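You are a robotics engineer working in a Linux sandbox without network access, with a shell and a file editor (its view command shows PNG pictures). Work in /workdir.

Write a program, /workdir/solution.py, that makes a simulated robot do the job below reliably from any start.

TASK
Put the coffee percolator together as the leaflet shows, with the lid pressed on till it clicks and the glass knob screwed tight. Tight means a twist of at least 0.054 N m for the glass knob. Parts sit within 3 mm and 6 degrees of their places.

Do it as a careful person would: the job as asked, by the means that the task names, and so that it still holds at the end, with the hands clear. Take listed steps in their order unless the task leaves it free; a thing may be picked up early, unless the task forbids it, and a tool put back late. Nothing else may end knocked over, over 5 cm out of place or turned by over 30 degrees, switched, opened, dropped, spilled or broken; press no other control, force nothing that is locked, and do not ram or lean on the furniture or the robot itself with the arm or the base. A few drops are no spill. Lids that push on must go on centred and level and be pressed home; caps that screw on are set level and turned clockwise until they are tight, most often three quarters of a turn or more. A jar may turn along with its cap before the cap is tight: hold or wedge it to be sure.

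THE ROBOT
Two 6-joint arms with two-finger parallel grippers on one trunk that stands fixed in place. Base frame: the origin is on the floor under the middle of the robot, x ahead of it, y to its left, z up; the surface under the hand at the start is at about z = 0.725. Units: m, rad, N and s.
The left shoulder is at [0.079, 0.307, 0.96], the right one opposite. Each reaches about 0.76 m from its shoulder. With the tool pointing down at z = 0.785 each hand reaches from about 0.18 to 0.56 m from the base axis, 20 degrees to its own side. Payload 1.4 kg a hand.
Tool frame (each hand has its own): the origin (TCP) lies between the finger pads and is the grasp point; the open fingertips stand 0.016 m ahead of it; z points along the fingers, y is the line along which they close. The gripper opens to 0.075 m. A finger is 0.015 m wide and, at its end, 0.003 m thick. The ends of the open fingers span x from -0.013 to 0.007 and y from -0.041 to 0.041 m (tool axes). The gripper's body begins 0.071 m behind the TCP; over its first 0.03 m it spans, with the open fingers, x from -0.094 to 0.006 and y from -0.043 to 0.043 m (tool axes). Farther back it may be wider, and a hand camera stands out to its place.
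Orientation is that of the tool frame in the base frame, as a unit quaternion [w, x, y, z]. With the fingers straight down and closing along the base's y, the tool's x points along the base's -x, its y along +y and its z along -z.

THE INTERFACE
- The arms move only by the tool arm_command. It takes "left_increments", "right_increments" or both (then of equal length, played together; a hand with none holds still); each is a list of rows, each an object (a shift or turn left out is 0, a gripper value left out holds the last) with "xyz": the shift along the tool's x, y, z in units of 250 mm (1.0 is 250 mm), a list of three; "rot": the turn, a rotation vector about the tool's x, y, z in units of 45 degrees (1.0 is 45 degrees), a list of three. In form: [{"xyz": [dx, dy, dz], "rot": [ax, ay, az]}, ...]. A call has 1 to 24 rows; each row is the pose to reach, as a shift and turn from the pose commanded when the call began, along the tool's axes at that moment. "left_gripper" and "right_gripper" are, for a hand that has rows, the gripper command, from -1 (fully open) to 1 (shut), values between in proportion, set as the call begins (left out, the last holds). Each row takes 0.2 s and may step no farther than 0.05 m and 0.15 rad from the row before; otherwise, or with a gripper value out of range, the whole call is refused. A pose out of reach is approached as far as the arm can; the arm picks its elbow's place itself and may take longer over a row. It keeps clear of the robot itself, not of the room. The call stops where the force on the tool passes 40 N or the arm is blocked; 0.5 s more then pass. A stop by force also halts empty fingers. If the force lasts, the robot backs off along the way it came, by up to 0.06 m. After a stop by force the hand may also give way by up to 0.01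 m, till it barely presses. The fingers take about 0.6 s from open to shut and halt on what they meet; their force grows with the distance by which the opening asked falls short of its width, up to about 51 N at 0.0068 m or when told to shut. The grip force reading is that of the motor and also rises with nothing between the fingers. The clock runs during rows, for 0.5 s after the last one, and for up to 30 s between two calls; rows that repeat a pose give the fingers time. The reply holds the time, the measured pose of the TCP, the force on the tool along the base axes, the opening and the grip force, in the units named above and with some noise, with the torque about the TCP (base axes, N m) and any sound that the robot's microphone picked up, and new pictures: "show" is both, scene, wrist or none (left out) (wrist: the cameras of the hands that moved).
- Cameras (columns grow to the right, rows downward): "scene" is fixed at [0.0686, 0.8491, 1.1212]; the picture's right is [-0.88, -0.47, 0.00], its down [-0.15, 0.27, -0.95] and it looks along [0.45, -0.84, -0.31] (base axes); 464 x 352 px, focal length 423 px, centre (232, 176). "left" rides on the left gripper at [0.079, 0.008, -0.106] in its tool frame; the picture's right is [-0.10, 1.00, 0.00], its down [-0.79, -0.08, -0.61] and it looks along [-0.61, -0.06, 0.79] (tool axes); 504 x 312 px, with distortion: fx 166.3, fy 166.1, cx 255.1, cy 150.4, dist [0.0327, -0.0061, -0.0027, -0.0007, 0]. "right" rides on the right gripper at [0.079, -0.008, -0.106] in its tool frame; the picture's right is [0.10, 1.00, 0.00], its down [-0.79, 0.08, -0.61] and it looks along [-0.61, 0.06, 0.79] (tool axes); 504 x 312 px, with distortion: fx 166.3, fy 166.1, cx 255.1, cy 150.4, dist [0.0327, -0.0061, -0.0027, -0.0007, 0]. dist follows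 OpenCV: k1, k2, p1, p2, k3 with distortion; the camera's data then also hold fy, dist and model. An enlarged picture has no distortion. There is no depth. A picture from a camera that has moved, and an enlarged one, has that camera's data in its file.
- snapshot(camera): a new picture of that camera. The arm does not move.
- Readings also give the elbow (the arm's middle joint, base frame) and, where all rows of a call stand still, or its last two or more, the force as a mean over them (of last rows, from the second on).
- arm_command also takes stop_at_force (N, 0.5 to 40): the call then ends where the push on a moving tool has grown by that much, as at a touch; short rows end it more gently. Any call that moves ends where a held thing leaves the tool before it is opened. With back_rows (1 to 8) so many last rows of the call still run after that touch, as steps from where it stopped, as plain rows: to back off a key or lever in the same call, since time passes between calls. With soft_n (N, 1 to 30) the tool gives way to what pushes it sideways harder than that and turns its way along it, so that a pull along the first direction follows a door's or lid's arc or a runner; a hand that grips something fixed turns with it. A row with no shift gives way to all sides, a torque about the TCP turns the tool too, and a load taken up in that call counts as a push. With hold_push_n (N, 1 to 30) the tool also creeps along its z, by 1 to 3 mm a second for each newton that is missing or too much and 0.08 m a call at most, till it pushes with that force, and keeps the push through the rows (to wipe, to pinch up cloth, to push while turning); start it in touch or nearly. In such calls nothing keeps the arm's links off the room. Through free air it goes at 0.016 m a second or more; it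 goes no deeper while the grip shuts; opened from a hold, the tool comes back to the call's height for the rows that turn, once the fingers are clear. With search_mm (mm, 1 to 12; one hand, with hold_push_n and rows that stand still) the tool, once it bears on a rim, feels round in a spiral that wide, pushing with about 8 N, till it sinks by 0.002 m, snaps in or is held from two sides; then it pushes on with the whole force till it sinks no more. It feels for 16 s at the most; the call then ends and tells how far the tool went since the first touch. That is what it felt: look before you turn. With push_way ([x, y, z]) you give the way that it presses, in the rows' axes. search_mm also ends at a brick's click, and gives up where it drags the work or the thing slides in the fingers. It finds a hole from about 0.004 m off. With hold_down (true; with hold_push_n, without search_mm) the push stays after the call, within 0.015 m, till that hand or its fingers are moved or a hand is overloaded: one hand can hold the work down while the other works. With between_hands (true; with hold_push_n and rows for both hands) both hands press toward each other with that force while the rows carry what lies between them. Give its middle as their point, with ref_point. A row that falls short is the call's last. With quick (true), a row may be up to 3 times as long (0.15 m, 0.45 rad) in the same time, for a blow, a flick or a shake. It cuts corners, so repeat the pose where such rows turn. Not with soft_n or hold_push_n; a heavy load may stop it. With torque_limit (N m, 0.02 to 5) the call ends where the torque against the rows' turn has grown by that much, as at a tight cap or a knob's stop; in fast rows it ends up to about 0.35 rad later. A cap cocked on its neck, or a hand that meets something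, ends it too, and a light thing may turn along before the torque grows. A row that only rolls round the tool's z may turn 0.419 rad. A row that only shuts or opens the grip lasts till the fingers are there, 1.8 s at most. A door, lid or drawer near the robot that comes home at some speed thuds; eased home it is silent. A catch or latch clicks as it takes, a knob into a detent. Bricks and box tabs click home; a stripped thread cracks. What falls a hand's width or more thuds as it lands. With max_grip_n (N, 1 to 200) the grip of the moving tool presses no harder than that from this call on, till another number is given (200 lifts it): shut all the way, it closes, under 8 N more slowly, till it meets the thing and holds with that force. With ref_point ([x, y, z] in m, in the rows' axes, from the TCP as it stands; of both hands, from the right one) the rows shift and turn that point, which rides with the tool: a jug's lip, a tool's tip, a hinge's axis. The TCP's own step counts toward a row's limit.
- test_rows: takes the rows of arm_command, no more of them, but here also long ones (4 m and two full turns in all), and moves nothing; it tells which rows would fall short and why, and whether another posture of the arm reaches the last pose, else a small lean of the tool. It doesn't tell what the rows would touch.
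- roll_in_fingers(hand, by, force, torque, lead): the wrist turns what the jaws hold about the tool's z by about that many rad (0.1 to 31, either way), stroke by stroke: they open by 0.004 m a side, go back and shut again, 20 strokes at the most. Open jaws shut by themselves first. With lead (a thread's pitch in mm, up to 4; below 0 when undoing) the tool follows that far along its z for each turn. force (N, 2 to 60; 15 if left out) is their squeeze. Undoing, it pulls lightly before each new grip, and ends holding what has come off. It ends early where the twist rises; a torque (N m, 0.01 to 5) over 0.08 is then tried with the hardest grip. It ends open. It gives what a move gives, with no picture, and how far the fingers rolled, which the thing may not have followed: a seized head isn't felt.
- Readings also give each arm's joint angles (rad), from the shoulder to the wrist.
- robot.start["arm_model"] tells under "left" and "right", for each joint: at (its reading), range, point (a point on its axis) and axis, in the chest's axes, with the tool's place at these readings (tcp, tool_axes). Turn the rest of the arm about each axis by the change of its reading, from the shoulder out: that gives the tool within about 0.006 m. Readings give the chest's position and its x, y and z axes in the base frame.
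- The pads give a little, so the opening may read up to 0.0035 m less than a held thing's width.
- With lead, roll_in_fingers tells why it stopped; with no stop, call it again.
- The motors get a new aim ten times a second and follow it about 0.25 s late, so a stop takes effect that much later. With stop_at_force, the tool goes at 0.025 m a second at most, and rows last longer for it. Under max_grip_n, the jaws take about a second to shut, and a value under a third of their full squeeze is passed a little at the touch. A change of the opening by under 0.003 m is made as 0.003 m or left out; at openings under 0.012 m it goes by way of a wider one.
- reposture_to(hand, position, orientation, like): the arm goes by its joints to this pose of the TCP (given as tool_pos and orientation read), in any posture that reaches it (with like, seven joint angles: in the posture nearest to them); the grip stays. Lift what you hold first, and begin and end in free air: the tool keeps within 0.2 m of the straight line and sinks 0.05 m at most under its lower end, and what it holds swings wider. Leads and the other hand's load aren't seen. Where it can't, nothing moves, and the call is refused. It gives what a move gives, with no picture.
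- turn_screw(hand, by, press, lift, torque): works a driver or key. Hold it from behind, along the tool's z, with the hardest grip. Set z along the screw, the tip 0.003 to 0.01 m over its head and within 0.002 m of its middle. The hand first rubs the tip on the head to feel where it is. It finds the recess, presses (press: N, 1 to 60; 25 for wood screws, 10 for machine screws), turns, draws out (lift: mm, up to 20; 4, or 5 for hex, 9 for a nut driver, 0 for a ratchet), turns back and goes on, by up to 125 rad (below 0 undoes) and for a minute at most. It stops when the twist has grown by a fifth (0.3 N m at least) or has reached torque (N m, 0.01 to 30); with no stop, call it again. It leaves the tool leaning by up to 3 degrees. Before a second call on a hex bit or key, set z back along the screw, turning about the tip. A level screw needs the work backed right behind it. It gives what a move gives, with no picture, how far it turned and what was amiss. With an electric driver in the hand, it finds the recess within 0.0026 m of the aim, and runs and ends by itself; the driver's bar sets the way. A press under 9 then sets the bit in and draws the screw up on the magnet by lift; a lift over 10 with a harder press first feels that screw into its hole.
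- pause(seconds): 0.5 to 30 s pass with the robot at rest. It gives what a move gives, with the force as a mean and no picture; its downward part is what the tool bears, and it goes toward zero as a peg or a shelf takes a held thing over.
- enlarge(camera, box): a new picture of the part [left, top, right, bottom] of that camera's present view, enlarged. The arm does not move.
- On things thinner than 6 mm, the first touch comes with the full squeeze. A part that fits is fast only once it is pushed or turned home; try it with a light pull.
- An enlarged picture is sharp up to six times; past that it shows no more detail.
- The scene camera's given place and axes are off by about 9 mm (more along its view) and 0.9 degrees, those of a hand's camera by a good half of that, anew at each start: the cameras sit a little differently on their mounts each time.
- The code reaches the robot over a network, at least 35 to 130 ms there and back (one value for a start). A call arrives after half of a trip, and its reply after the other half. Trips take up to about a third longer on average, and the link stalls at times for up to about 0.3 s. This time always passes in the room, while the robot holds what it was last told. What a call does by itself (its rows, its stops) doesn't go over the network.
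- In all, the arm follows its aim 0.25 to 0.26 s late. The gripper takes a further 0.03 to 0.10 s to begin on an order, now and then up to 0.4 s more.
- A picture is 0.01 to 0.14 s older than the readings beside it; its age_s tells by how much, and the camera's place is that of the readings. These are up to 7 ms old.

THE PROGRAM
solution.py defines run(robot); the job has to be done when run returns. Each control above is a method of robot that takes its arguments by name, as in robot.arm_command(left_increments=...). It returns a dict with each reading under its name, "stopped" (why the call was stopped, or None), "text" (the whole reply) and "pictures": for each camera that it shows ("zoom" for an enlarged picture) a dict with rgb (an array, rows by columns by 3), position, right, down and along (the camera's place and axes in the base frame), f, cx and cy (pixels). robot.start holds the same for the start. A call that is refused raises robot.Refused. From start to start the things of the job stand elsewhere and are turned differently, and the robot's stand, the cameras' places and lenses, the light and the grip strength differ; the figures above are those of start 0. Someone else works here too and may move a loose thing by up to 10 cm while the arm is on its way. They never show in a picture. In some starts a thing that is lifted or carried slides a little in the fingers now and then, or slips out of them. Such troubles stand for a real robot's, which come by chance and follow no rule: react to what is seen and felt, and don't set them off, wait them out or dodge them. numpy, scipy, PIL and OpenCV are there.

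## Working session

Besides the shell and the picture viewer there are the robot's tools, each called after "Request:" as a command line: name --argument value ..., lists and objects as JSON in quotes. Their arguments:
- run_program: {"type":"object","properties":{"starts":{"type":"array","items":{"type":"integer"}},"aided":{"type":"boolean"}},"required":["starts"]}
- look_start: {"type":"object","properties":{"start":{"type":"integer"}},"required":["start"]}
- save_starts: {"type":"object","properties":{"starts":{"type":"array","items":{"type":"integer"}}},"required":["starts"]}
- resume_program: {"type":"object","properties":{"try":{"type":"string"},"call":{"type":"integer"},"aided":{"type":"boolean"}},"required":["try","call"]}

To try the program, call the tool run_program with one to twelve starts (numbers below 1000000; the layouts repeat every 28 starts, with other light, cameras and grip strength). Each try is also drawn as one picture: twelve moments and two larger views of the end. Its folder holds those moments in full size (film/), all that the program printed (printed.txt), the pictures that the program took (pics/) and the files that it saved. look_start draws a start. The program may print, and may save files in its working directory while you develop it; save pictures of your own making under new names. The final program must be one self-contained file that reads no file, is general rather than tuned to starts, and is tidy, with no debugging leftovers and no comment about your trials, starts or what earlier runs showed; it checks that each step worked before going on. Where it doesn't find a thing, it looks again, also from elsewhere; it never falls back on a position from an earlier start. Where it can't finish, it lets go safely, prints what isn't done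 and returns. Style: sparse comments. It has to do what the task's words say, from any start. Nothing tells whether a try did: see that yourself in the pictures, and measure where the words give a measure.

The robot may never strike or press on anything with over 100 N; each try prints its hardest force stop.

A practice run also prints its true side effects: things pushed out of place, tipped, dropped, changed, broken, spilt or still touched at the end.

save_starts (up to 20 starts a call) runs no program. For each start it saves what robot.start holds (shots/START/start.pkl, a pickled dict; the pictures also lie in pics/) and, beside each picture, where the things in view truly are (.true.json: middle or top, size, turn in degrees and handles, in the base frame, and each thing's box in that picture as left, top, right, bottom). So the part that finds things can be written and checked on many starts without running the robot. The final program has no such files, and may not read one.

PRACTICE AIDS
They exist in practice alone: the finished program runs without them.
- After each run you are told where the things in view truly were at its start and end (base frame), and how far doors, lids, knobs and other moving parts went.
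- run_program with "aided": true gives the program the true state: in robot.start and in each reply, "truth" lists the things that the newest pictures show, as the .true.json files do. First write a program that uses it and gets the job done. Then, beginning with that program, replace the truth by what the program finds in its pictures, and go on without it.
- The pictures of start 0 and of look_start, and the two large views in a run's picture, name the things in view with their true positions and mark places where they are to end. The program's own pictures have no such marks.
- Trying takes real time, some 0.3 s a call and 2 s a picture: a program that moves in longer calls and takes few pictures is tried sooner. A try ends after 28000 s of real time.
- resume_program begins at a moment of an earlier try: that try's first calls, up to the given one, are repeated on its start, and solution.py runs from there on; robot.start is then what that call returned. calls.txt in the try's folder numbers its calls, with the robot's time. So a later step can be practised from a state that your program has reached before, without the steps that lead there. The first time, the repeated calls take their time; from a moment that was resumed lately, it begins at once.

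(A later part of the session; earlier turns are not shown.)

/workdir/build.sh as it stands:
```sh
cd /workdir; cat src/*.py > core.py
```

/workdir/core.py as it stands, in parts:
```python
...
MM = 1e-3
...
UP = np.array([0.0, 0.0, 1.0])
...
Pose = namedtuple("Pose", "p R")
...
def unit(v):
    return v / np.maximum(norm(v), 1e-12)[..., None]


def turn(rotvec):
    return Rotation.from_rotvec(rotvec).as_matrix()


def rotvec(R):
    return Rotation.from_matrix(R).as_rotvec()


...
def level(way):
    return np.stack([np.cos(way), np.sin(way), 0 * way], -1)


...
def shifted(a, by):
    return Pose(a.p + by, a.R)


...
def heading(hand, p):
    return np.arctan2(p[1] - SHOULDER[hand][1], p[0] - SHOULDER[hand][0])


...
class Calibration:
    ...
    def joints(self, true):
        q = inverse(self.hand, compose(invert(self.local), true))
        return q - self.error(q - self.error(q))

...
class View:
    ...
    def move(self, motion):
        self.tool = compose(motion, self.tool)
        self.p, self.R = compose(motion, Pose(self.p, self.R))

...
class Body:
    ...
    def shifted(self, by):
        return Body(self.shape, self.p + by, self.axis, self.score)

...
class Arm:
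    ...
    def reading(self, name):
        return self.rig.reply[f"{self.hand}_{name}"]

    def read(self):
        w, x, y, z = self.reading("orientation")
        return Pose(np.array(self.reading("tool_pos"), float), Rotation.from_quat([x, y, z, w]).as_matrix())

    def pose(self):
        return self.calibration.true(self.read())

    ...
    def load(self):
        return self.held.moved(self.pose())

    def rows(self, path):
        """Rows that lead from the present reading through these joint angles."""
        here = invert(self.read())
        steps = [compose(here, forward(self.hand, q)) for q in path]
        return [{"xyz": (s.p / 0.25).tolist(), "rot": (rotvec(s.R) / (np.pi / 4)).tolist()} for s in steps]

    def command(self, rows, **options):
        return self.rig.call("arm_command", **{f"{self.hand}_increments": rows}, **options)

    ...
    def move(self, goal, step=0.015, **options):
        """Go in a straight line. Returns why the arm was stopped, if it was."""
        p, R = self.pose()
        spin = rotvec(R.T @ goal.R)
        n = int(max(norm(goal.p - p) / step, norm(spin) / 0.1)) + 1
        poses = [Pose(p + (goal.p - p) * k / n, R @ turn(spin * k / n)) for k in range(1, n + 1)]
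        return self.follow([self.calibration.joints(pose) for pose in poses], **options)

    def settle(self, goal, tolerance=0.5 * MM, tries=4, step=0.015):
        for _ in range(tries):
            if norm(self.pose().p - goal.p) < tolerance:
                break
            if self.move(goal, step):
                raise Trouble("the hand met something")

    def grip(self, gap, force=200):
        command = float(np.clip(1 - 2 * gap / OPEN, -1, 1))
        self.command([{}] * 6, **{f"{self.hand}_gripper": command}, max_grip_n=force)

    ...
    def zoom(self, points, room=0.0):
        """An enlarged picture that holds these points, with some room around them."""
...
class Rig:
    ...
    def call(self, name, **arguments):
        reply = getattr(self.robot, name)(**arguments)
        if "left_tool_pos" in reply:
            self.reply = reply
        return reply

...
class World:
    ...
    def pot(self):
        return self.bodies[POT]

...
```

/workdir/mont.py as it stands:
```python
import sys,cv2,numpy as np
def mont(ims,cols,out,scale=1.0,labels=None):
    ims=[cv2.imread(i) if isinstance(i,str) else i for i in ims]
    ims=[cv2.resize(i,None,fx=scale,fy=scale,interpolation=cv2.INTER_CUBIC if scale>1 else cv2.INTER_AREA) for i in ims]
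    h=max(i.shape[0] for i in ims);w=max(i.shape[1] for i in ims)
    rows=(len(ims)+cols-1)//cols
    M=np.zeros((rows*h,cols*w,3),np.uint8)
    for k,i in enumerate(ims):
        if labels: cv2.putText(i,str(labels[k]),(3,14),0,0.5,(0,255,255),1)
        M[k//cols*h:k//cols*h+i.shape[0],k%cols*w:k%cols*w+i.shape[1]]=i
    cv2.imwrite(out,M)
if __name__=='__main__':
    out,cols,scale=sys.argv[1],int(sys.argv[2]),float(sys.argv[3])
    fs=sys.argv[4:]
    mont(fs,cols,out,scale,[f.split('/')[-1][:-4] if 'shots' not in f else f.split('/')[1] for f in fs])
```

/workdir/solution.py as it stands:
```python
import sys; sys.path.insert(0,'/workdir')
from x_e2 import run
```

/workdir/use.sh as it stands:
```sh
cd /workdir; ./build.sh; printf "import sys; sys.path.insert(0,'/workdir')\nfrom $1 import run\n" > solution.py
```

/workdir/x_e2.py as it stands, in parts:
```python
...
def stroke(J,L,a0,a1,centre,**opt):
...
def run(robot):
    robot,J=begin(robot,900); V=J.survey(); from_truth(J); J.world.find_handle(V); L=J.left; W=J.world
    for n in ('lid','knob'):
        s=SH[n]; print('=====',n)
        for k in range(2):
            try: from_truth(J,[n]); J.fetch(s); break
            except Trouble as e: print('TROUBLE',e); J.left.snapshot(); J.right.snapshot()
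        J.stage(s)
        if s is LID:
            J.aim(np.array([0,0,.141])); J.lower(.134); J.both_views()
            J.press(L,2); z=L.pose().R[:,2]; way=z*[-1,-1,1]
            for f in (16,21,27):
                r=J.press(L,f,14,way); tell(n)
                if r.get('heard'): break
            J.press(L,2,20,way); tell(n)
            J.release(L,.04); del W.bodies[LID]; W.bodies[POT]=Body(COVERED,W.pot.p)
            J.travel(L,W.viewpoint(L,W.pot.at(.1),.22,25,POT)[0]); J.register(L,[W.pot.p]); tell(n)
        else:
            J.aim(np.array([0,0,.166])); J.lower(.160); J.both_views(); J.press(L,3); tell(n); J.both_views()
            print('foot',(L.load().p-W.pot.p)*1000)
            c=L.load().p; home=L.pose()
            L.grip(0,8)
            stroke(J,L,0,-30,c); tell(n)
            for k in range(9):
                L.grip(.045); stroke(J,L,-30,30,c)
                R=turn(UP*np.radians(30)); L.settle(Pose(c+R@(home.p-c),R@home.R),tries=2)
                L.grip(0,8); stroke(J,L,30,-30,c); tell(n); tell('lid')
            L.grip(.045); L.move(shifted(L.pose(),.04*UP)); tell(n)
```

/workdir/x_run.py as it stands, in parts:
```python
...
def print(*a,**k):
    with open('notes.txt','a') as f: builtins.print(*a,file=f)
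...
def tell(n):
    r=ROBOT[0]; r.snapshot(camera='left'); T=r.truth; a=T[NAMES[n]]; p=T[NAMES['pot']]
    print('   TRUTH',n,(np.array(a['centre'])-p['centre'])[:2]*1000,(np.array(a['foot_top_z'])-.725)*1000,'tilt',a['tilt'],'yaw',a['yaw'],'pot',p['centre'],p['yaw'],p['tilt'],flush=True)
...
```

Request:
run_program --starts '[5,9]' --aided true

```text
start 5: the program ran to its end; ended at 272 s after 204 calls; force stops 0; side effects: none; picture: runs/014_start5/film.png
truly, at the start (base frame, m): percolator pot middle [0.437, 0.166, 0.792], turned -78.0 degrees; pump stem middle [0.565, 0.361, 0.804], turned -49.0 degrees; basket spring middle [0.355, -0.017, 0.741], turned 16.0 degrees; grounds basket middle [0.42, 0.369, 0.753], turned -23.0 degrees; filter disc middle [0.457, -0.041, 0.738], turned -54.0 degrees; spreader plate middle [0.477, 0.485, 0.742], turned 143.0 degrees; percolator lid middle [0.602, -0.01, 0.749], turned 110.0 degrees; glass knob middle [0.568, -0.161, 0.748], turned -126.0 degrees; yellow beaker middle [0.585, -0.35, 0.769], turned -90.0 degrees; yellow beaker lid middle [0.575, -0.455, 0.735], turned -90.0 degrees; green beaker lid middle [0.575, -0.55, 0.735], turned -90.0 degrees; purple beaker lid middle [0.575, -0.645, 0.735], turned -90.0 degrees
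truly, at the end (base frame, m): percolator pot middle [0.437, 0.166, 0.792], turned -78.0 degrees; pump stem middle [0.565, 0.361, 0.804], turned -49.0 degrees; basket spring middle [0.355, -0.017, 0.741], turned 16.0 degrees; grounds basket middle [0.42, 0.369, 0.753], turned -23.0 degrees; filter disc middle [0.457, -0.041, 0.738], turned -54.0 degrees; spreader plate middle [0.477, 0.485, 0.742], turned 143.0 degrees; percolator lid middle [0.437, 0.168, 0.87], turned 114.0 degrees; glass knob middle [0.437, 0.168, 0.896], turned 94.0 degrees; teal prep board middle [0.487, -0.102, 0.729], turned -84.0 degrees; blue prep board middle [0.519, 0.438, 0.729], turned -91.0 degrees; percolator leaflet middle [0.836, 0.179, 0.858], turned -100.0 degrees

start 9: the program ran to its end; ended at 313 s after 227 calls; force stops 0; side effects: none; picture: runs/014_start9/film.png
truly, at the start (base frame, m): percolator pot middle [0.519, 0.12, 0.792], turned 74.0 degrees; pump stem middle [0.429, 0.321, 0.804], turned -116.0 degrees; basket spring middle [0.363, -0.086, 0.741], turned -128.0 degrees; grounds basket middle [0.43, 0.445, 0.753], turned -175.0 degrees; filter disc middle [0.536, -0.252, 0.736], turned -4.0 degrees; spreader plate middle [0.55, 0.402, 0.742], turned -63.0 degrees; percolator lid middle [0.538, -0.135, 0.749], turned -105.0 degrees; glass knob middle [0.299, -0.161, 0.748], turned 85.0 degrees; teal prep board middle [0.412, -0.148, 0.729], turned -82.0 degrees; blue prep board middle [0.462, 0.354, 0.729], turned -91.0 degrees; yellow beaker middle [0.535, -0.4, 0.769], turned -90.0 degrees
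truly, at the end (base frame, m): percolator pot middle [0.519, 0.12, 0.792], turned 74.0 degrees; pump stem middle [0.429, 0.321, 0.804], turned -116.0 degrees; basket spring middle [0.363, -0.086, 0.741], turned -128.0 degrees; grounds basket middle [0.43, 0.445, 0.753], turned -175.0 degrees; filter disc middle [0.536, -0.252, 0.736], turned -4.0 degrees; spreader plate middle [0.55, 0.402, 0.742], turned -63.0 degrees; percolator lid middle [0.518, 0.117, 0.87], turned -49.0 degrees; glass knob middle [0.518, 0.117, 0.896], turned -75.0 degrees; percolator leaflet middle [0.777, 0.077, 0.858], turned -82.0 degrees; blue prep board middle [0.462, 0.354, 0.729], turned -91.0 degrees; teal prep board middle [0.412, -0.148, 0.729], turned -82.0 degrees
```

```bash
cd /workdir; sed -n '/press 2/,$p' runs/014_start5/notes.txt | cut -c1-190 | grep -v "TRUTH lid.*yaw 114.0 pot .0.437, 0.166, 0.792. -78.0 0"; echo;  sed -n '/stroke/,$p' runs/014_start9/notes.txt | cut -c1-190 | grep -v "stroke -30 30\|TRUTH lid"
```

```text
[65 102s] press 2 None [0.4288 0.1619 0.8924] [1.3, 0.9, 0.0] None
[66 106s] press 16 None [0.4307 0.1609 0.8851] [-7.2, 2.1, 20.8] snap
   TRUTH lid [1. 2.] [128. 163.] tilt 1 yaw 114.0 pot [0.438, 0.166, 0.793] -78.0 1
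[68 112s] press 2 None [0.4318 0.1614 0.8895] [-5.3, 1.3, 4.6] None
   TRUTH lid [1. 3.] [128. 163.] tilt 1 yaw 114.0 pot [0.438, 0.165, 0.793] -78.0 1
[73 120s] #11 pot left pot sc 0.65 d [-1.2  0.1  1. ] da 0.8 tilt 0.8
===== knob
[78 128s] #12 sight right glass knob sc 0.66 d [  5.4 -20.8  13.5] da 1.5 tilt 1.5
[78 129s] plan right 0 15 (array([ 0.368, -0.128,  0.733]), array([0., 0., 1.]))
[82 134s] #13 sight right glass knob sc 0.68 d [ 1.8 -1.9  1.8] da 0.1 tilt 1.6
[84 136s] #14 sight right glass knob sc 0.70 d [-0.4 -0.5 -0.6] da 0.1 tilt 1.6
[89 141s] gripped 0.0306 55.3 [ 0.0283 -0.227  -0.2093]
[91 144s] #15 held right glass knob sc 0.63 d [0.5 0.7 1. ] da 0.1 tilt 2.0
[93 149s] #16 held right glass knob sc 0.54 d [-0.1  0.1  1. ] da 0.3 tilt 0.2
[95 153s] press 2 None [ 0.3648 -0.1299  0.7604] [-2.7, -2.4, 3.8] None
[95 153s] put down [-0.7115 -0.5083  0.8925]
[97 156s] plan left 0 20 None
[102 166s] #17 sight left glass knob sc 0.63 d [-6.2 10.1  0.7] da 1.2 tilt 1.2
[104 168s] #18 sight left glass knob sc 0.67 d [ 0.3 -0.2 -0.4] da 0.3 tilt 1.3
[109 174s] gripped 0.0304 55.9 [ 1.0795 -1.2776  1.7377]
[111 177s] #19 held left glass knob sc 0.66 d [-2.1 -0.8 -1.3] da 0.2 tilt 0.9
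[115 187s] #20 pot left pot sc 0.68 d [ 0.8 -1.1 -1.1] da 0.5 tilt 0.5
[116 189s] #21 pot right pot sc 0.73 d [-0.7  2.1 -1.2] da 1.2 tilt 1.2
[116 189s] #22 held left glass knob sc 0.56 d [ 0.1 -0.1 -0. ] da 0.7 tilt 0.7
[119 194s] #23 pot left pot sc 0.63 d [0.7 1.  0.5] da 0.2 tilt 0.2
[119 194s] aim [-0.925  -1.1045 -2.6591] 0.1044
[121 196s] #24 pot left pot sc 0.64 d [-0.4  0.5 -0.1] da 0.2 tilt 0.2
[121 196s] aim [ 0.2809 -0.3474  0.341 ] 0.2015
[122 197s] lower 0.16 None [-0.677  -0.4737  3.0487] [0.7, -1.6, 1.0]
[123 198s] #25 pot left pot sc 0.61 d [-0.1 -0.6 -0.2] da 0.0 tilt 0.0
[124 200s] #26 pot right pot sc 0.61 d [-0.4 -1.7  0.7] da 0.1 tilt 0.1
[125 202s] press 3 None [0.4359 0.1606 0.9129] [0.3, -0.9, 3.9] None
   TRUTH knob [0. 3.] [159. 190.] tilt 0 yaw -60.0 pot [0.437, 0.165, 0.793] -78.0 0
[127 204s] #27 pot left pot sc 0.64 d [ 0.8 -0.2 -0.3] da 0.5 tilt 0.5
[128 205s] #28 pot right pot sc 0.63 d [-0.6 -0.5  0.4] da 0.2 tilt 0.2
foot [ -1.0721   0.7802 159.1158]
stroke 0 -30 margin 0.68 None [ 0.0972 -0.3647  0.0907] [-0.2805 -0.1663  0.3888] [2.5, -1.1, 6.1] [-0.02, 0.09, 0.05] 0.0312 9.4 None
   TRUTH knob [-1.  3.] [159. 190.] tilt 0 yaw -90.0 pot [0.438, 0.165, 0.792] -78.0 0
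stroke -30 30 margin 0.65 None [-0.0439 -1.6542 -1.9905] [-0.3697  0.1672 -0.5604] [-0.5, 1.1, -0.7] [-0.02, -0.02, -0.02] 0.045 0.1 None
stroke 30 -30 margin 0.68 None [ 1.0167  0.744  -0.3319] [ 0.0099 -0.0408  0.0281] [-1.1, 0.3, 0.2] [-0.03, 0.03, 0.03] 0.0308 9.6 None
   TRUTH knob [0. 3.] [159. 190.] tilt 0 yaw -149.0 pot [0.437, 0.165, 0.792] -78.0 0
   TRUTH lid [0. 3.] [128. 161.] tilt 0 yaw 114.0 pot [0.437, 0.165, 0.792] -78.0 0
stroke -30 30 margin 0.65 None [-0.4365  0.9636  1.2178] [ 0.1323  0.0884 -0.2825] [-1.7, 0.8, -0.9] [-0.03, -0.02, 0.0] 0.0446 0.0 None
stroke 30 -30 margin 0.68 None [ 0.4047  1.2324 -0.173 ] [ 0.288  -0.2852  0.4241] [-1.3, -0.1, -0.1] [-0.02, 0.03, 0.03] 0.0308 11.2 None
   TRUTH knob [-1.  3.] [158. 190.] tilt 0 yaw 151.0 pot [0.437, 0.165, 0.793] -78.0 0
   TRUTH lid [-1.  3.] [128. 162.] tilt 0 yaw 114.0 pot [0.437, 0.165, 0.793] -78.0 0
stroke -30 30 margin 0.65 None [-0.1482 -0.335   0.8467] [ 0.0844  0.1033 -0.1772] [2.5, -0.1, 0.8] [0.02, -0.04, -0.03] 0.0448 0.1 None
stroke 30 -30 margin 0.67 None [ 0.9397  0.7949 -0.2821] [ 0.4905 -0.1713  0.291 ] [-2.6, 0.7, 0.6] [-0.09, 0.05, 0.04] 0.0312 7.5 None
   TRUTH knob [0. 3.] [158. 189.] tilt 0 yaw 92.0 pot [0.437, 0.165, 0.792] -78.0 0
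   TRUTH lid [0. 3.] [128. 161.] tilt 0 yaw 114.0 pot [0.437, 0.165, 0.792] -78.0 0
stroke -30 30 margin 0.64 None [-0.022  -0.1948  0.8162] [-0.1513  0.1197 -0.3082] [-2.0, 0.5, -0.4] [-0.04, 0.01, 0.0] 0.045 0.0 None
stroke 30 -30 margin 0.68 None [ 0.1973  0.3301 -0.724 ] [0.3839 0.0259 0.3543] [-4.4, 1.3, 0.0] [0.02, 0.0, 0.04] 0.0308 9.1 None
   TRUTH knob [0. 3.] [157. 188.] tilt 0 yaw 33.0 pot [0.437, 0.165, 0.792] -78.0 0
   TRUTH lid [0. 3.] [128. 161.] tilt 0 yaw 114.0 pot [0.437, 0.165, 0.792] -78.0 0
stroke -30 30 margin 0.64 None [ 0.3812 -0.2107  0.2743] [-0.3336  0.4312 -0.6015] [2.2, -1.6, 0.8] [0.06, 0.03, -0.03] 0.0448 0.0 None
stroke 30 -30 margin 0.69 None [0.7138 0.8025 0.0827] [ 0.2564 -0.2795  0.1145] [5.2, -1.9, -0.2] [-0.06, 0.15, -0.01] 0.0308 10.7 None
   TRUTH knob [0. 3.] [157. 188.] tilt 0 yaw -28.0 pot [0.437, 0.165, 0.792] -78.0 0
   TRUTH lid [0. 3.] [128. 161.] tilt 0 yaw 114.0 pot [0.437, 0.165, 0.792] -78.0 0
stroke -30 30 margin 0.66 None [-1.241   0.4796  1.1252] [-0.0208 -0.0266 -0.6183] [-1.1, 1.6, -1.1] [-0.04, 0.0, 0.0] 0.0448 0.0 None
stroke 30 -30 margin 0.67 None [ 1.3225  1.4208 -0.0174] [ 0.4605 -0.1973  0.1467] [4.7, -1.7, 2.5] [-0.05, 0.08, -0.01] 0.0312 8.2 None
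   TRUTH knob [0. 3.] [156. 188.] tilt 0 yaw -88.0 pot [0.437, 0.165, 0.792] -78.0 0
   TRUTH lid [0. 3.] [128. 161.] tilt 0 yaw 114.0 pot [0.437, 0.165, 0.792] -78.0 0
stroke -30 30 margin 0.64 None [ 1.3738 -1.1662  0.81  ] [ 0.0374 -0.2075 -0.2397] [-1.5, 1.8, 0.5] [0.0, 0.01, 0.0] 0.0452 0.1 None
stroke 30 -30 margin 0.67 None [ 0.7592  1.1725 -0.2293] [ 0.219  -0.5388  0.2738] [-2.0, 0.4, 0.4] [0.02, -0.02, 0.03] 0.0308 8.7 None
   TRUTH knob [0. 3.] [156. 187.] tilt 0 yaw -147.0 pot [0.437, 0.165, 0.793] -78.0 0
   TRUTH lid [0. 3.] [128. 161.] tilt 0 yaw 114.0 pot [0.437, 0.165, 0.793] -78.0 0
stroke -30 30 margin 0.65 None [ 0.769  -0.6675  0.9881] [-0.0399  0.2602 -0.2619] [-3.0, 1.8, -1.0] [0.01, -0.02, -0.07] 0.0448 0.0 None
stroke 30 -30 margin 0.68 None [ 1.1065  1.2802 -0.09  ] [ 0.4354 -0.5024  0.5237] [-3.7, 0.5, 0.0] [0.0, -0.03, 0.1] 0.031 7.1 None
   TRUTH knob [0. 2.] [156. 187.] tilt 0 yaw 153.0 pot [0.437, 0.166, 0.792] -78.0 0
   TRUTH lid [0. 2.] [128. 161.] tilt 0 yaw 114.0 pot [0.437, 0.166, 0.793] -78.0 0
stroke -30 30 margin 0.64 None [-1.3736 -0.6273  1.3651] [-0.4465  0.2264 -0.1094] [-1.8, 1.7, -0.6] [-0.01, 0.01, -0.02] 0.045 0.1 None
stroke 30 -30 margin 0.68 None [ 0.3938  1.3015 -0.528 ] [0.0103 0.0943 0.3898] [-2.7, -0.4, -0.5] [0.06, -0.07, 0.0] 0.0312 6.3 None
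   TRUTH knob [0. 2.] [155. 186.] tilt 0 yaw 94.0 pot [0.437, 0.166, 0.792] -78.0 0
   TRUTH knob [0. 2.] [155. 186.] tilt 0 yaw 94.0 pot [0.437, 0.166, 0.792] -78.0 0

stroke 0 -30 margin 0.38 None [0.6561 0.7147 0.0929] [ 0.1753  0.1232 -0.0154] [3.0, -1.5, 1.6] [-0.07, 0.08, -0.01] 0.0307 11.4 None
   TRUTH knob [-1. -3.] [159. 190.] tilt 0 yaw 101.0 pot [0.519, 0.12, 0.792] 74.0 0
stroke 30 -30 margin 0.35 None [ 0.9489  0.6201 -0.0202] [-0.0139 -0.4536  0.5462] [-2.6, 1.6, 0.0] [-0.03, 0.09, 0.05] 0.0308 9.2 None
   TRUTH knob [-1. -3.] [159. 190.] tilt 0 yaw 41.0 pot [0.519, 0.12, 0.793] 74.0 0
stroke 30 -30 margin 0.35 None [ 0.749  -0.0031 -0.0226] [ 0.2024 -0.2802  0.3442] [6.1, -3.0, 3.0] [-0.07, 0.09, 0.03] 0.0309 10.6 None
   TRUTH knob [-1. -3.] [158. 189.] tilt 0 yaw -18.0 pot [0.519, 0.12, 0.792] 74.0 0
stroke 30 -30 margin 0.33 None [ 2.0359  0.5034 -0.3913] [ 0.4163 -0.7192  0.6652] [3.4, -1.8, -0.9] [-0.05, 0.09, -0.01] 0.0308 9.1 None
   TRUTH knob [-1. -3.] [158. 189.] tilt 0 yaw -77.0 pot [0.519, 0.12, 0.792] 74.0 0
stroke 30 -30 margin 0.36 None [ 2.6199  1.0757 -0.5291] [ 0.1064 -0.717   0.5485] [3.3, -2.0, -0.2] [-0.03, 0.06, -0.01] 0.0311 7.3 None
   TRUTH knob [-1. -3.] [157. 188.] tilt 0 yaw -137.0 pot [0.519, 0.12, 0.792] 74.0 0
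stroke 30 -30 margin 0.34 None [ 1.7045  0.4715 -0.026 ] [ 0.1136 -0.6256  0.4708] [4.3, -1.3, 0.4] [-0.09, 0.09, 0.03] 0.0309 8.8 None
   TRUTH knob [-1. -3.] [157. 188.] tilt 0 yaw 164.0 pot [0.519, 0.12, 0.793] 74.0 0
stroke 30 -30 margin 0.35 None [ 1.5523 -0.0863 -0.7669] [ 0.515  -0.142   0.3628] [3.3, -0.4, 1.3] [-0.04, -0.02, 0.02] 0.0309 5.6 None
   TRUTH knob [-1. -3.] [156. 188.] tilt 0 yaw 104.0 pot [0.519, 0.12, 0.792] 74.0 0
stroke 30 -30 margin 0.34 None [ 1.201   0.6407 -0.2996] [ 0.0604 -0.3666  0.1725] [4.7, -2.0, -0.1] [-0.08, 0.13, 0.0] 0.0309 10.0 None
   TRUTH knob [-1. -3.] [156. 187.] tilt 0 yaw 44.0 pot [0.519, 0.12, 0.792] 74.0 0
stroke 30 -30 margin 0.35 None [ 0.9335 -0.1328 -0.4566] [ 0.3289 -0.5277  0.3011] [3.1, -1.1, -1.0] [-0.01, 0.03, 0.01] 0.0311 6.1 None
   TRUTH knob [-1. -3.] [156. 187.] tilt 0 yaw -15.0 pot [0.519, 0.12, 0.792] 74.0 0
stroke 30 -30 margin 0.34 None [ 1.251  -0.1221  0.0785] [ 0.2606 -0.2718  0.0804] [0.9, -1.5, 0.0] [0.05, -0.05, 0.01] 0.0308 8.8 None
   TRUTH knob [-1. -3.] [155. 186.] tilt 0 yaw -75.0 pot [0.519, 0.12, 0.792] 74.0 0
   TRUTH knob [-1. -3.] [155. 186.] tilt 0 yaw -75.0 pot [0.519, 0.12, 0.792] 74.0 0
```

```bash
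cd /workdir; grep "press\|TRUTH lid" runs/014_start9/notes.txt | head -6 | cut -c1-150
cat >> x_run.py <<'EOF'
import copyreg
def _shape(n): return getattr(core,n)
copyreg.pickle(Shape,lambda s:(_shape,(next(k for k,v in vars(core).items() if v is s),)))
def checkpoint(J,name,extra=None):
    r=J.rig.robot; J.rig.robot=None
    pickle.dump((J,extra),open(f'ck_{name}.pkl','wb')); J.rig.robot=r; print('CHECKPOINT',name,r.n)
def restore(robot,path,limit=1500):
    ROBOT[0]=robot=Rec(robot,limit); J,extra=pickle.load(open(path,'rb')); J.rig.robot=robot; return robot,J,extra
EOF
python3 - <<'EOF'
p='/workdir/x_e2.py'; s=open(p).read()
a=s.index("            for k in range(9):")
s=s[:a]+'''            for k,f in enumerate([8]*9+[4,4,4,4,4,8,8,15,15,30,30,60,60]):
                if k==9: checkpoint(J,'screw',(c,home))
                L.grip(.045); stroke(J,L,-30,30,c)
                R=turn(UP*np.radians(30)); L.settle(shifted(Pose(c+R@(home.p-c),R@home.R),-min(k*.4*MM,.004)*UP),tries=2)
                L.grip(0,f); print('force',f); stroke(J,L,30,-30,c); tell(n); tell('lid')
                if k>7: cv2.imwrite(f'ov/k{k:02d}.jpg',L.zoom(W.pot.top,.1).rgb[...,::-1])
            L.grip(.045); L.move(shifted(L.pose(),.04*UP)); tell(n)
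'''
open(p,'w').write(s)
EOF
./use.sh x_e2
```

```text
[63 105s] press 2 None [0.3341 0.1574 0.768 ] [-2.4, -3.6, 2.1] None
[99 177s] press 2 None [0.5184 0.1122 0.8957] [-1.2, 2.2, -1.1] None
[100 181s] press 16 None [0.5172 0.1122 0.8909] [-2.3, 1.1, 15.0] snap
   TRUTH lid [-1. -3.] [128. 161.] tilt 0 yaw -49.0 pot [0.519, 0.12, 0.792] 74.0 0
[102 188s] press 2 None [0.5179 0.1127 0.8932] [-2.6, 0.5, 3.6] None
   TRUTH lid [ 0. -3.] [128. 161.] tilt 0 yaw -49.0 pot [0.519, 0.12, 0.792] 74.0 0
```

Request:
run_program --starts '[5,9]' --aided true

```text
start 5: the program ran to its end; ended at 417 s after 328 calls; force stops 0; side effects: none; picture: runs/015_start5/film.png
truly, at the start (base frame, m): percolator pot middle [0.437, 0.166, 0.792], turned -78.0 degrees; pump stem middle [0.565, 0.361, 0.804], turned -49.0 degrees; basket spring middle [0.355, -0.017, 0.741], turned 16.0 degrees; grounds basket middle [0.42, 0.369, 0.753], turned -23.0 degrees; filter disc middle [0.457, -0.041, 0.738], turned -54.0 degrees; spreader plate middle [0.477, 0.485, 0.742], turned 143.0 degrees; percolator lid middle [0.602, -0.01, 0.749], turned 110.0 degrees; glass knob middle [0.568, -0.161, 0.748], turned -126.0 degrees; yellow beaker middle [0.585, -0.35, 0.769], turned -90.0 degrees; yellow beaker lid middle [0.575, -0.455, 0.735], turned -90.0 degrees; green beaker lid middle [0.575, -0.55, 0.735], turned -90.0 degrees; purple beaker lid middle [0.575, -0.645, 0.735], turned -90.0 degrees
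truly, at the end (base frame, m): percolator pot middle [0.435, 0.173, 0.792], turned 109.0 degrees; pump stem middle [0.565, 0.361, 0.804], turned -49.0 degrees; basket spring middle [0.355, -0.017, 0.741], turned 16.0 degrees; grounds basket middle [0.42, 0.369, 0.753], turned -23.0 degrees; filter disc middle [0.457, -0.041, 0.738], turned -54.0 degrees; spreader plate middle [0.477, 0.485, 0.742], turned 143.0 degrees; percolator lid middle [0.436, 0.17, 0.87], turned -64.0 degrees; glass knob middle [0.436, 0.17, 0.895], turned 121.0 degrees; blue prep board middle [0.519, 0.438, 0.729], turned -91.0 degrees; teal prep board middle [0.487, -0.102, 0.729], turned -84.0 degrees; percolator leaflet middle [0.836, 0.179, 0.858], turned -100.0 degrees

start 9: the program ran to its end; ended at 465 s after 348 calls; force stops 0; side effects: none; picture: runs/015_start9/film.png
truly, at the start (base frame, m): percolator pot middle [0.519, 0.12, 0.792], turned 74.0 degrees; pump stem middle [0.429, 0.321, 0.804], turned -116.0 degrees; basket spring middle [0.363, -0.086, 0.741], turned -128.0 degrees; grounds basket middle [0.43, 0.445, 0.753], turned -175.0 degrees; filter disc middle [0.536, -0.252, 0.736], turned -4.0 degrees; spreader plate middle [0.55, 0.402, 0.742], turned -63.0 degrees; percolator lid middle [0.538, -0.135, 0.749], turned -105.0 degrees; glass knob middle [0.299, -0.161, 0.748], turned 85.0 degrees; teal prep board middle [0.412, -0.148, 0.729], turned -82.0 degrees; blue prep board middle [0.462, 0.354, 0.729], turned -91.0 degrees; yellow beaker middle [0.535, -0.4, 0.769], turned -90.0 degrees
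truly, at the end (base frame, m): percolator pot middle [0.513, 0.116, 0.792], turned -55.0 degrees; pump stem middle [0.429, 0.321, 0.804], turned -116.0 degrees; basket spring middle [0.363, -0.086, 0.741], turned -128.0 degrees; grounds basket middle [0.43, 0.445, 0.753], turned -175.0 degrees; filter disc middle [0.536, -0.252, 0.736], turned -4.0 degrees; spreader plate middle [0.55, 0.402, 0.742], turned -63.0 degrees; percolator lid middle [0.511, 0.118, 0.87], turned -172.0 degrees; glass knob middle [0.511, 0.118, 0.895], turned 3.0 degrees; percolator leaflet middle [0.777, 0.077, 0.858], turned -82.0 degrees; blue prep board middle [0.462, 0.354, 0.729], turned -91.0 degrees; teal prep board middle [0.412, -0.148, 0.729], turned -82.0 degrees
```

```bash
cd /workdir; for s in 5 9; do sed -n '/CHECKPOINT/,$p' runs/015_start$s/notes.txt | grep -v "stroke -30 30" | sed 's/margin.*\] \[\(.*\] \[.*\]\) \(0.0[23]\)/[\1 \2/; s/   TRUTH//; s/stroke 30 -30//' | awk '/CHECK/{print;next} {printf "%s ", $0} / lid /{print ""}' | sed 's/tilt 0//g; s/pot \[[^]]*\]/pot/g' | cut -c1-230; echo; done; python3 mont.py v/a.png 4 1 runs/015_start5/ov/k{08,10,12,14}.jpg runs/015_start9/ov/k{08,10,12,14}.jpg
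```

```text
CHECKPOINT screw 209
force 4  [-2.2, 0.3, 0.0] [0.07, 0.0, 0.03] 0.0312 6.0 None  knob [0. 3.] [155. 186.]  yaw 26.0 pot -81.0 0  lid [0. 3.] [128. 161.]  yaw 106.0 pot -81.0 0 
force 4  [3.7, -2.0, 1.9] [0.06, 0.02, -0.04] 0.031 4.6 None  knob [0. 3.] [154. 185.]  yaw -34.0 pot -81.0 0  lid [0. 3.] [128. 161.]  yaw 106.0 pot -81.0 0 
force 4  [1.2, -0.8, -0.3] [0.01, -0.01, 0.08] 0.0312 3.1 None  knob [0. 3.] [154. 185.]  yaw -77.0 pot -89.0 0  lid [0. 3.] [128. 161.]  yaw 98.0 pot -89.0 0 
force 4  [-1.4, 0.1, 0.7] [0.01, 0.0, 0.11] 0.0314 4.4 None  knob [0. 3.] [154. 185.]  yaw -87.0 pot -100.0 0  lid [0. 3.] [128. 161.]  yaw 87.0 pot -100.0 0 
force 4  [-0.9, -0.9, -0.9] [0.05, -0.06, 0.1] 0.0314 6.6 None  knob [2. 2.] [154. 185.]  yaw -134.0 pot -146.0 0  lid [2. 2.] [128. 161.]  yaw 41.0 pot -146.0 0 
force 8  [-2.6, 0.7, -0.5] [0.03, -0.08, 0.14] 0.031 7.1 None  knob [ 2. -1.] [154. 185.]  yaw 173.0 pot 160.0 0  lid [ 2. -1.] [128. 161.]  yaw -13.0 pot 160.0 0 
force 8  [2.6, -1.1, 1.4] [-0.02, 0.04, 0.14] 0.031 11.1 None  knob [ 0. -3.] [154. 185.]  yaw 114.0 pot 102.0 0  lid [ 0. -3.] [128. 161.]  yaw -71.0 pot 102.0 0 
force 15  [-2.7, 1.0, 0.0] [-0.02, -0.04, 0.08] 0.0306 14.5 None  knob [-2. -2.] [154. 185.]  yaw 55.0 pot 43.0 0  lid [-2. -2.] [128. 161.]  yaw -130.0 pot 43.0 0 
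force 15  [-2.1, 1.2, 0.3] [0.07, -0.07, 0.1] 0.0308 14.6 None  knob [-2.  0.] [154. 185.]  yaw -4.0 pot -16.0 0  lid [-2.  0.] [128. 161.]  yaw 171.0 pot -16.0 0 
force 30  [-2.6, 0.6, -0.1] [0.12, -0.08, 0.08] 0.0308 28.1 None  knob [0. 3.] [154. 185.]  yaw -62.0 pot -75.0 0  lid [0. 3.] [128. 161.]  yaw 112.0 pot -75.0 0 
force 30  [2.3, -1.2, 2.0] [0.09, 0.1, 0.13] 0.0302 27.8 None  knob [2. 3.] [154. 185.]  yaw -121.0 pot -134.0 0  lid [2. 3.] [128. 161.]  yaw 53.0 pot -134.0 0 
force 60  [-2.7, 0.9, -0.6] [-0.05, -0.02, 0.1] 0.0304 56.0 None  knob [3. 0.] [154. 185.]  yaw 179.0 pot 167.0 0  lid [3. 0.] [128. 161.]  yaw -6.0 pot 167.0 0 
force 60  [1.6, -1.9, 0.7] [0.14, 0.07, 0.19] 0.0302 56.1 None  knob [ 1. -3.] [154. 185.]  yaw 121.0 pot 109.0 0  lid [ 1. -3.] [128. 161.]  yaw -64.0 pot 109.0 0 
 knob [ 1. -3.] [154. 185.]  yaw 121.0 pot 109.0 0 

CHECKPOINT screw 228
force 4  [-2.6, 1.1, 0.0] [0.02, 0.0, 0.03] 0.0314 4.9 None  knob [-1. -3.] [155. 186.]  yaw -133.0 pot 74.0 0  lid [-1. -3.] [128. 161.]  yaw -43.0 pot 74.0 0 
force 4  [-3.4, 1.5, 0.8] [0.09, 0.01, 0.02] 0.0312 5.7 None  knob [-1. -3.] [154. 185.]  yaw 168.0 pot 73.0 0  lid [-1. -3.] [128. 161.]  yaw -43.0 pot 73.0 0 
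force 4  [-3.8, 1.4, 0.0] [-0.01, 0.0, 0.08] 0.0312 3.5 None  knob [-1. -3.] [154. 185.]  yaw 128.0 pot 70.0 0  lid [-1. -3.] [128. 161.]  yaw -46.0 pot 70.0 0 
force 4  [3.1, -1.3, 0.9] [0.0, 0.0, 0.1] 0.0314 5.7 None  knob [-2. -2.] [154. 185.]  yaw 115.0 pot 57.0 0  lid [-2. -2.] [128. 161.]  yaw -59.0 pot 57.0 0 
force 4  [-3.8, 1.1, -0.2] [-0.01, -0.08, 0.05] 0.0314 3.4 None  knob [-2. -2.] [154. 185.]  yaw 100.0 pot 42.0 0  lid [-2. -2.] [128. 161.]  yaw -74.0 pot 42.0 0 
force 8  [-4.0, 1.0, 0.6] [0.03, -0.02, 0.1] 0.0311 9.3 None  knob [-3.  0.] [154. 185.]  yaw 50.0 pot -8.0 0  lid [-3.  0.] [128. 161.]  yaw -124.0 pot -8.0 0 
force 8  [-3.0, -0.6, 0.0] [-0.03, -0.04, 0.15] 0.0308 11.6 None  knob [-1.  2.] [154. 185.]  yaw -4.0 pot -62.0 0  lid [-1.  2.] [128. 161.]  yaw -178.0 pot -62.0 0 
force 15  [-3.5, 0.3, -0.7] [0.03, -0.03, 0.08] 0.0309 14.2 None  knob [1. 3.] [154. 185.]  yaw -62.0 pot -119.0 0  lid [1. 3.] [128. 161.]  yaw 124.0 pot -119.0 0 
force 15  [-3.0, 0.3, -0.5] [-0.04, 0.04, 0.11] 0.0307 14.1 None  knob [3. 0.] [154. 185.]  yaw -121.0 pot -178.0 0  lid [3. 0.] [128. 161.]  yaw 65.0 pot -178.0 0 
force 30  [2.8, -1.7, 1.0] [0.0, 0.14, 0.12] 0.0307 26.4 None  knob [ 2. -2.] [154. 185.]  yaw 180.0 pot 122.0 0  lid [ 2. -2.] [128. 161.]  yaw 5.0 pot 122.0 0 
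force 30  [-4.7, 1.5, -0.3] [-0.22, -0.05, 0.09] 0.0307 26.4 None  knob [-1. -3.] [154. 185.]  yaw 121.0 pot 63.0 0  lid [-1. -3.] [128. 161.]  yaw -54.0 pot 63.0 0 
force 60  [-4.2, 1.5, 0.1] [-0.01, 0.0, 0.11] 0.0302 53.2 None  knob [-2.  0.] [154. 185.]  yaw 62.0 pot 4.0 0  lid [-2.  0.] [128. 161.]  yaw -113.0 pot 4.0 0 
force 60  [-4.0, 1.0, 0.2] [-0.04, 0.01, 0.09] 0.0305 52.4 None  knob [-2.  2.] [154. 185.]  yaw 2.0 pot -55.0 0  lid [-2.  2.] [128. 161.]  yaw -172.0 pot -55.0 0 
 knob [-2.  2.] [154. 185.]  yaw 3.0 pot -55.0 0 
```

View /workdir/v/a.png

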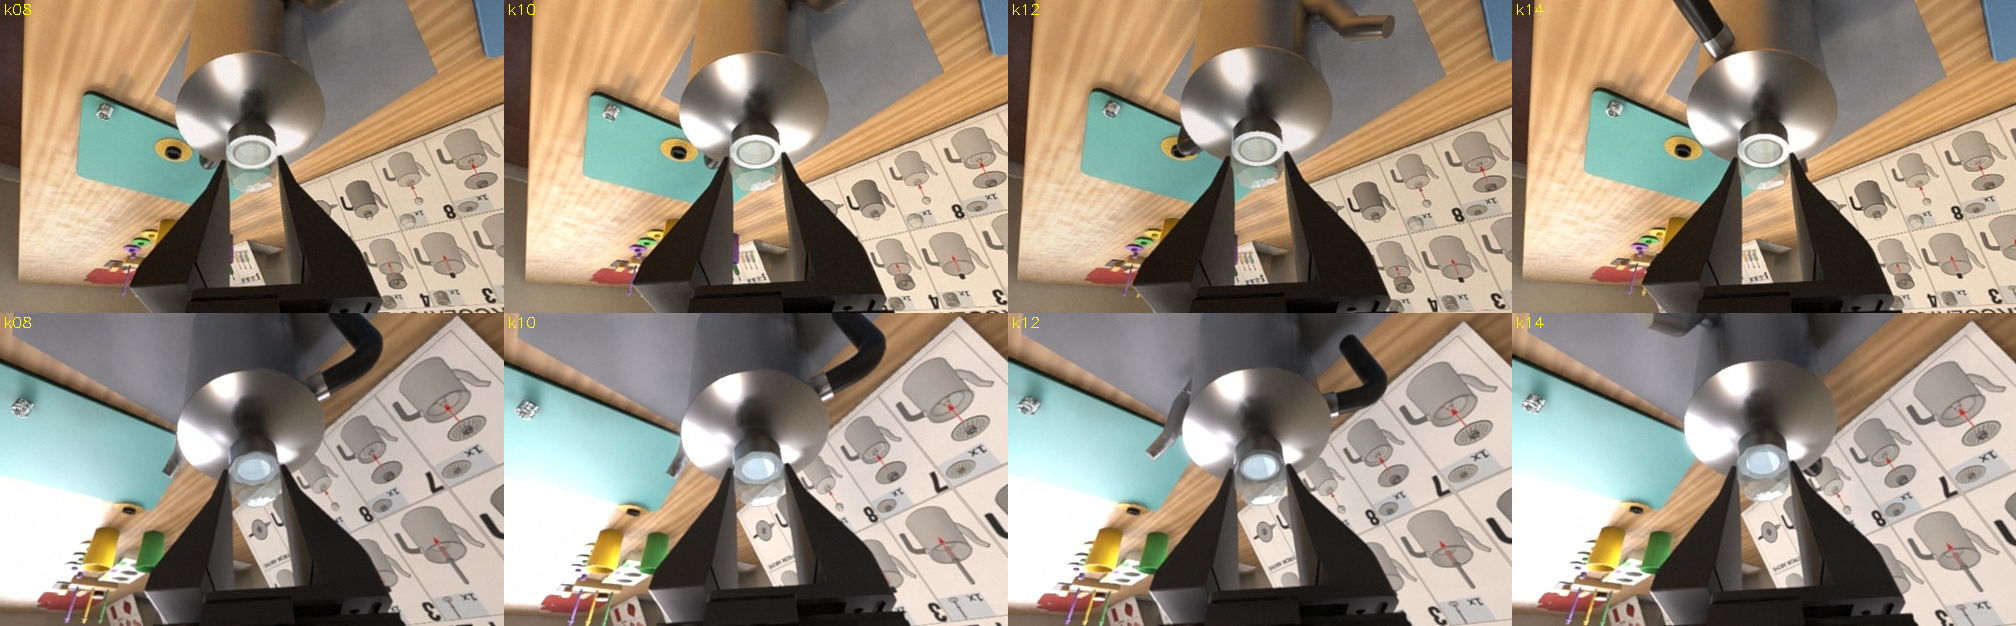

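```bash
cd /workdir
cat > x_e3.py <<'EOF'
from x_run import *
def mz(J,L):
    m=[L.reading('moment')[2]]
    for k in range(4): J.rig.call('pause',seconds=.5); m.append(L.reading('moment')[2])
    return np.round(m,2),np.mean(m)
def stroke(J,L,a0,a1,centre,push=0,**opt):
    pose=L.pose(); n=int(abs(a1-a0)/6)+1
    ps=[]
    for a in np.radians(np.linspace(0,a1-a0,n+1)[1:]):
        R=turn(UP*a); ps.append(Pose(centre+R@(pose.p-centre),R@pose.R))
    q=[L.calibration.joints(p) for p in ps]
    r=L.command(L.rows(q+q[-1:]),**opt)
    if a1<a0: print('stroke',r['stopped'],(L.pose().p-ps[-1].p)*1000,np.degrees(rotvec(L.pose().R@ps[-1].R.T)),L.reading('ft_force'),r.get('heard'),*mz(J,L))
    return r
def run(robot):
    robot,J,(c,home)=restore(robot,'/workdir/runs/015_start5/ck_screw.pkl',600); L=J.left; W=J.world
    way=unit(-UP-.45*level(heading('left',c)))
    for k,(d,lim) in enumerate([(.012,.1)]*4+[(.012,None),(.025,.2),(.04,.3),(.06,.5)]):
        L.grip(.045); R=turn(UP*np.radians(30)); a=np.degrees(rotvec(L.pose().R@home.R.T)[2]); stroke(J,L,a,30,c)
        L.settle(shifted(Pose(c+R@(home.p-c),R@home.R),-.004*UP),tries=2)
        L.grip(0,40); L.move(shifted(L.pose(),d*way)); print('push',d,lim,L.reading('ft_force'),*mz(J,L))
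        stroke(J,L,30,-30,c,**({'torque_limit':lim} if lim else {})); tell('knob'); tell('lid')
        L.move(shifted(L.pose(),-d*way)); print('  back',L.reading('ft_force'))
    L.grip(.045); L.move(shifted(L.pose(),.04*UP)); tell('knob')
EOF
./use.sh x_e3; sed -n 205,212p runs/015_start5/calls.txt | cut -c1-150
```

```text
205 268.9 s arm_command
206 271.3 s arm_command
207 271.3 s snapshot
208 271.4 s snapshot
209 271.4 s enlarge
210 273.4 s arm_command
211 275.8 s arm_command
212 276.5 s arm_command
```

Request:
resume_program --try "015_start5" --call 209 --aided true

```text
start 5: the program ran to its end; ended at 450 s after 147 calls; force stops 0; side effects: none; picture: runs/016_start5/film.png
truly, at the start (base frame, m): percolator pot middle [0.437, 0.166, 0.792], turned -78.0 degrees; pump stem middle [0.565, 0.361, 0.804], turned -49.0 degrees; basket spring middle [0.355, -0.017, 0.741], turned 16.0 degrees; grounds basket middle [0.42, 0.369, 0.753], turned -23.0 degrees; filter disc middle [0.457, -0.041, 0.738], turned -54.0 degrees; spreader plate middle [0.477, 0.485, 0.742], turned 143.0 degrees; percolator lid middle [0.602, -0.01, 0.749], turned 110.0 degrees; glass knob middle [0.568, -0.161, 0.748], turned -126.0 degrees; yellow beaker middle [0.585, -0.35, 0.769], turned -90.0 degrees; yellow beaker lid middle [0.575, -0.455, 0.735], turned -90.0 degrees; green beaker lid middle [0.575, -0.55, 0.735], turned -90.0 degrees; purple beaker lid middle [0.575, -0.645, 0.735], turned -90.0 degrees
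truly, at the end (base frame, m): percolator pot middle [0.381, 0.172, 0.792], turned -87.0 degrees; pump stem middle [0.565, 0.361, 0.804], turned -49.0 degrees; basket spring middle [0.355, -0.017, 0.741], turned 16.0 degrees; grounds basket middle [0.42, 0.369, 0.753], turned -23.0 degrees; filter disc middle [0.457, -0.041, 0.738], turned -54.0 degrees; spreader plate middle [0.477, 0.485, 0.742], turned 143.0 degrees; percolator lid middle [0.381, 0.175, 0.87], turned 100.0 degrees; glass knob middle [0.381, 0.175, 0.895], turned -75.0 degrees; teal prep board middle [0.487, -0.102, 0.729], turned -84.0 degrees; blue prep board middle [0.519, 0.438, 0.729], turned -91.0 degrees; percolator leaflet middle [0.836, 0.179, 0.858], turned -100.0 degrees
```

```bash
cd /workdir; cut -c1-200 runs/016_start5/notes.txt
```

```text
push 0.012 0.1 [0.8, -1.8, 17.8] [ 0.04 -0.03  0.    0.    0.  ] 0.0020000000000000005
stroke None [ 0.0338  0.4118 -0.1749] [-0.0845  0.241   0.4572] [-1.0, -0.7, 13.5] None [0.   0.03 0.03 0.03 0.  ] 0.018
   TRUTH knob [0. 3.] [155. 186.] tilt 0 yaw 26.0 pot [0.438, 0.167, 0.792] -81.0 0
   TRUTH lid [0. 3.] [128. 161.] tilt 0 yaw 106.0 pot [0.438, 0.167, 0.792] -81.0 0
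  back [-3.6, 0.5, -7.3]
push 0.012 0.1 [-0.3, -1.1, 17.8] [ 0.06  0.01  0.01 -0.01  0.01] 0.015999999999999997
stroke None [-0.6891 -0.098  -0.2406] [-0.2091  0.2799  0.3996] [-1.4, 0.5, 14.9] None [0.02 0.05 0.03 0.01 0.02] 0.026000000000000002
   TRUTH knob [0. 3.] [154. 185.] tilt 0 yaw -34.0 pot [0.438, 0.167, 0.792] -82.0 0
   TRUTH lid [0. 3.] [128. 161.] tilt 0 yaw 106.0 pot [0.438, 0.167, 0.792] -82.0 0
  back [-3.3, 1.5, -0.9]
push 0.012 0.1 [-1.2, -1.2, 19.6] [0.04 0.01 0.04 0.01 0.04] 0.027999999999999997
stroke stopped in row 8 (left hand): the torque grew by the amount asked; the commanded pose is now the measured one [-1.2429 -1.6324  1.3341] [ 0.0939  0.3543 24.9589] [-1.6, 0.2, 2.6] None [-0.02  0
   TRUTH knob [0. 2.] [154. 185.] tilt 0 yaw -69.0 pot [0.438, 0.168, 0.792] -82.0 0
   TRUTH lid [0. 2.] [128. 161.] tilt 0 yaw 105.0 pot [0.438, 0.168, 0.792] -82.0 0
  back [-3.7, 1.1, -9.0]
push 0.012 0.1 [-0.5, -1.0, 17.0] [ 0.04 -0.02 -0.04 -0.08 -0.06] -0.032
stroke stopped in row 2 (left hand): the torque grew by the amount asked; the commanded pose is now the measured one [-4.4173 -3.7422  1.6028] [-0.494  -0.6927 59.1267] [-1.8, 1.2, 1.0] None [-0.09 -0
   TRUTH knob [-1.  3.] [154. 185.] tilt 0 yaw -70.0 pot [0.43, 0.171, 0.792] -84.0 0
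   TRUTH lid [-1.  3.] [128. 161.] tilt 0 yaw 103.0 pot [0.43, 0.171, 0.792] -84.0 0
  back [-3.8, 1.3, -9.6]
push 0.012 None [3.2, -0.2, 2.9] [-0.02 -0.03  0.    0.   -0.03] -0.016
stroke None [-0.967  -0.9595 -0.5113] [-0.3549  0.4399  0.148 ] [0.3, 0.3, 0.8] None [ 0.02 -0.01  0.01  0.02  0.01] 0.01
   TRUTH knob [0. 3.] [154. 185.] tilt 0 yaw -74.0 pot [0.419, 0.17, 0.792] -86.0 0
   TRUTH lid [0. 3.] [128. 161.] tilt 0 yaw 101.0 pot [0.419, 0.17, 0.792] -86.0 0
  back [-4.9, 0.5, -0.1]
push 0.025 0.2 [2.3, 0.2, 4.9] [ 0.    0.01 -0.04 -0.03 -0.02] -0.016
stroke None [-0.2232 -4.1298 -1.9919] [-0.792   0.308  -0.1362] [0.4, 0.2, 2.0] None [0.01 0.05 0.03 0.02 0.03] 0.028000000000000004
   TRUTH knob [-1.  3.] [154. 185.] tilt 0 yaw -74.0 pot [0.418, 0.169, 0.793] -86.0 0
   TRUTH lid [0. 3.] [128. 162.] tilt 0 yaw 101.0 pot [0.418, 0.169, 0.793] -86.0 0
  back [-2.5, 0.4, -0.3]
push 0.04 0.3 [5.0, 1.3, 15.8] [-0.04 -0.03 -0.02 -0.02  0.  ] -0.022000000000000002
stroke None [ 3.4927  0.1362 -1.1848] [ 0.3182 -1.1501 -0.5985] [2.1, 2.3, 11.0] None [0.01 0.04 0.01 0.   0.02] 0.016
   TRUTH knob [0. 3.] [154. 185.] tilt 0 yaw -74.0 pot [0.417, 0.168, 0.792] -86.0 0
   TRUTH lid [0. 3.] [128. 161.] tilt 0 yaw 101.0 pot [0.417, 0.168, 0.792] -86.0 0
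  back [-2.4, 1.1, -0.2]
push 0.06 0.5 [-0.5, 2.3, 30.4] [ 0.02 -0.03  0.   -0.04 -0.01] -0.012
stroke None [ -3.3486  -6.6569 -11.0368] [-2.3465  1.542  -1.1795] [1.9, -0.7, 9.3] None [ 0.02  0.02 -0.01  0.02  0.  ] 0.01
   TRUTH knob [0. 3.] [154. 185.] tilt 0 yaw -76.0 pot [0.39, 0.17, 0.792] -88.0 0
   TRUTH lid [0. 3.] [128. 161.] tilt 0 yaw 99.0 pot [0.39, 0.17, 0.792] -88.0 0
  back [-3.5, 0.9, -1.3]
   TRUTH knob [0. 3.] [154. 185.] tilt 0 yaw -75.0 pot [0.381, 0.172, 0.792] -87.0 0
```

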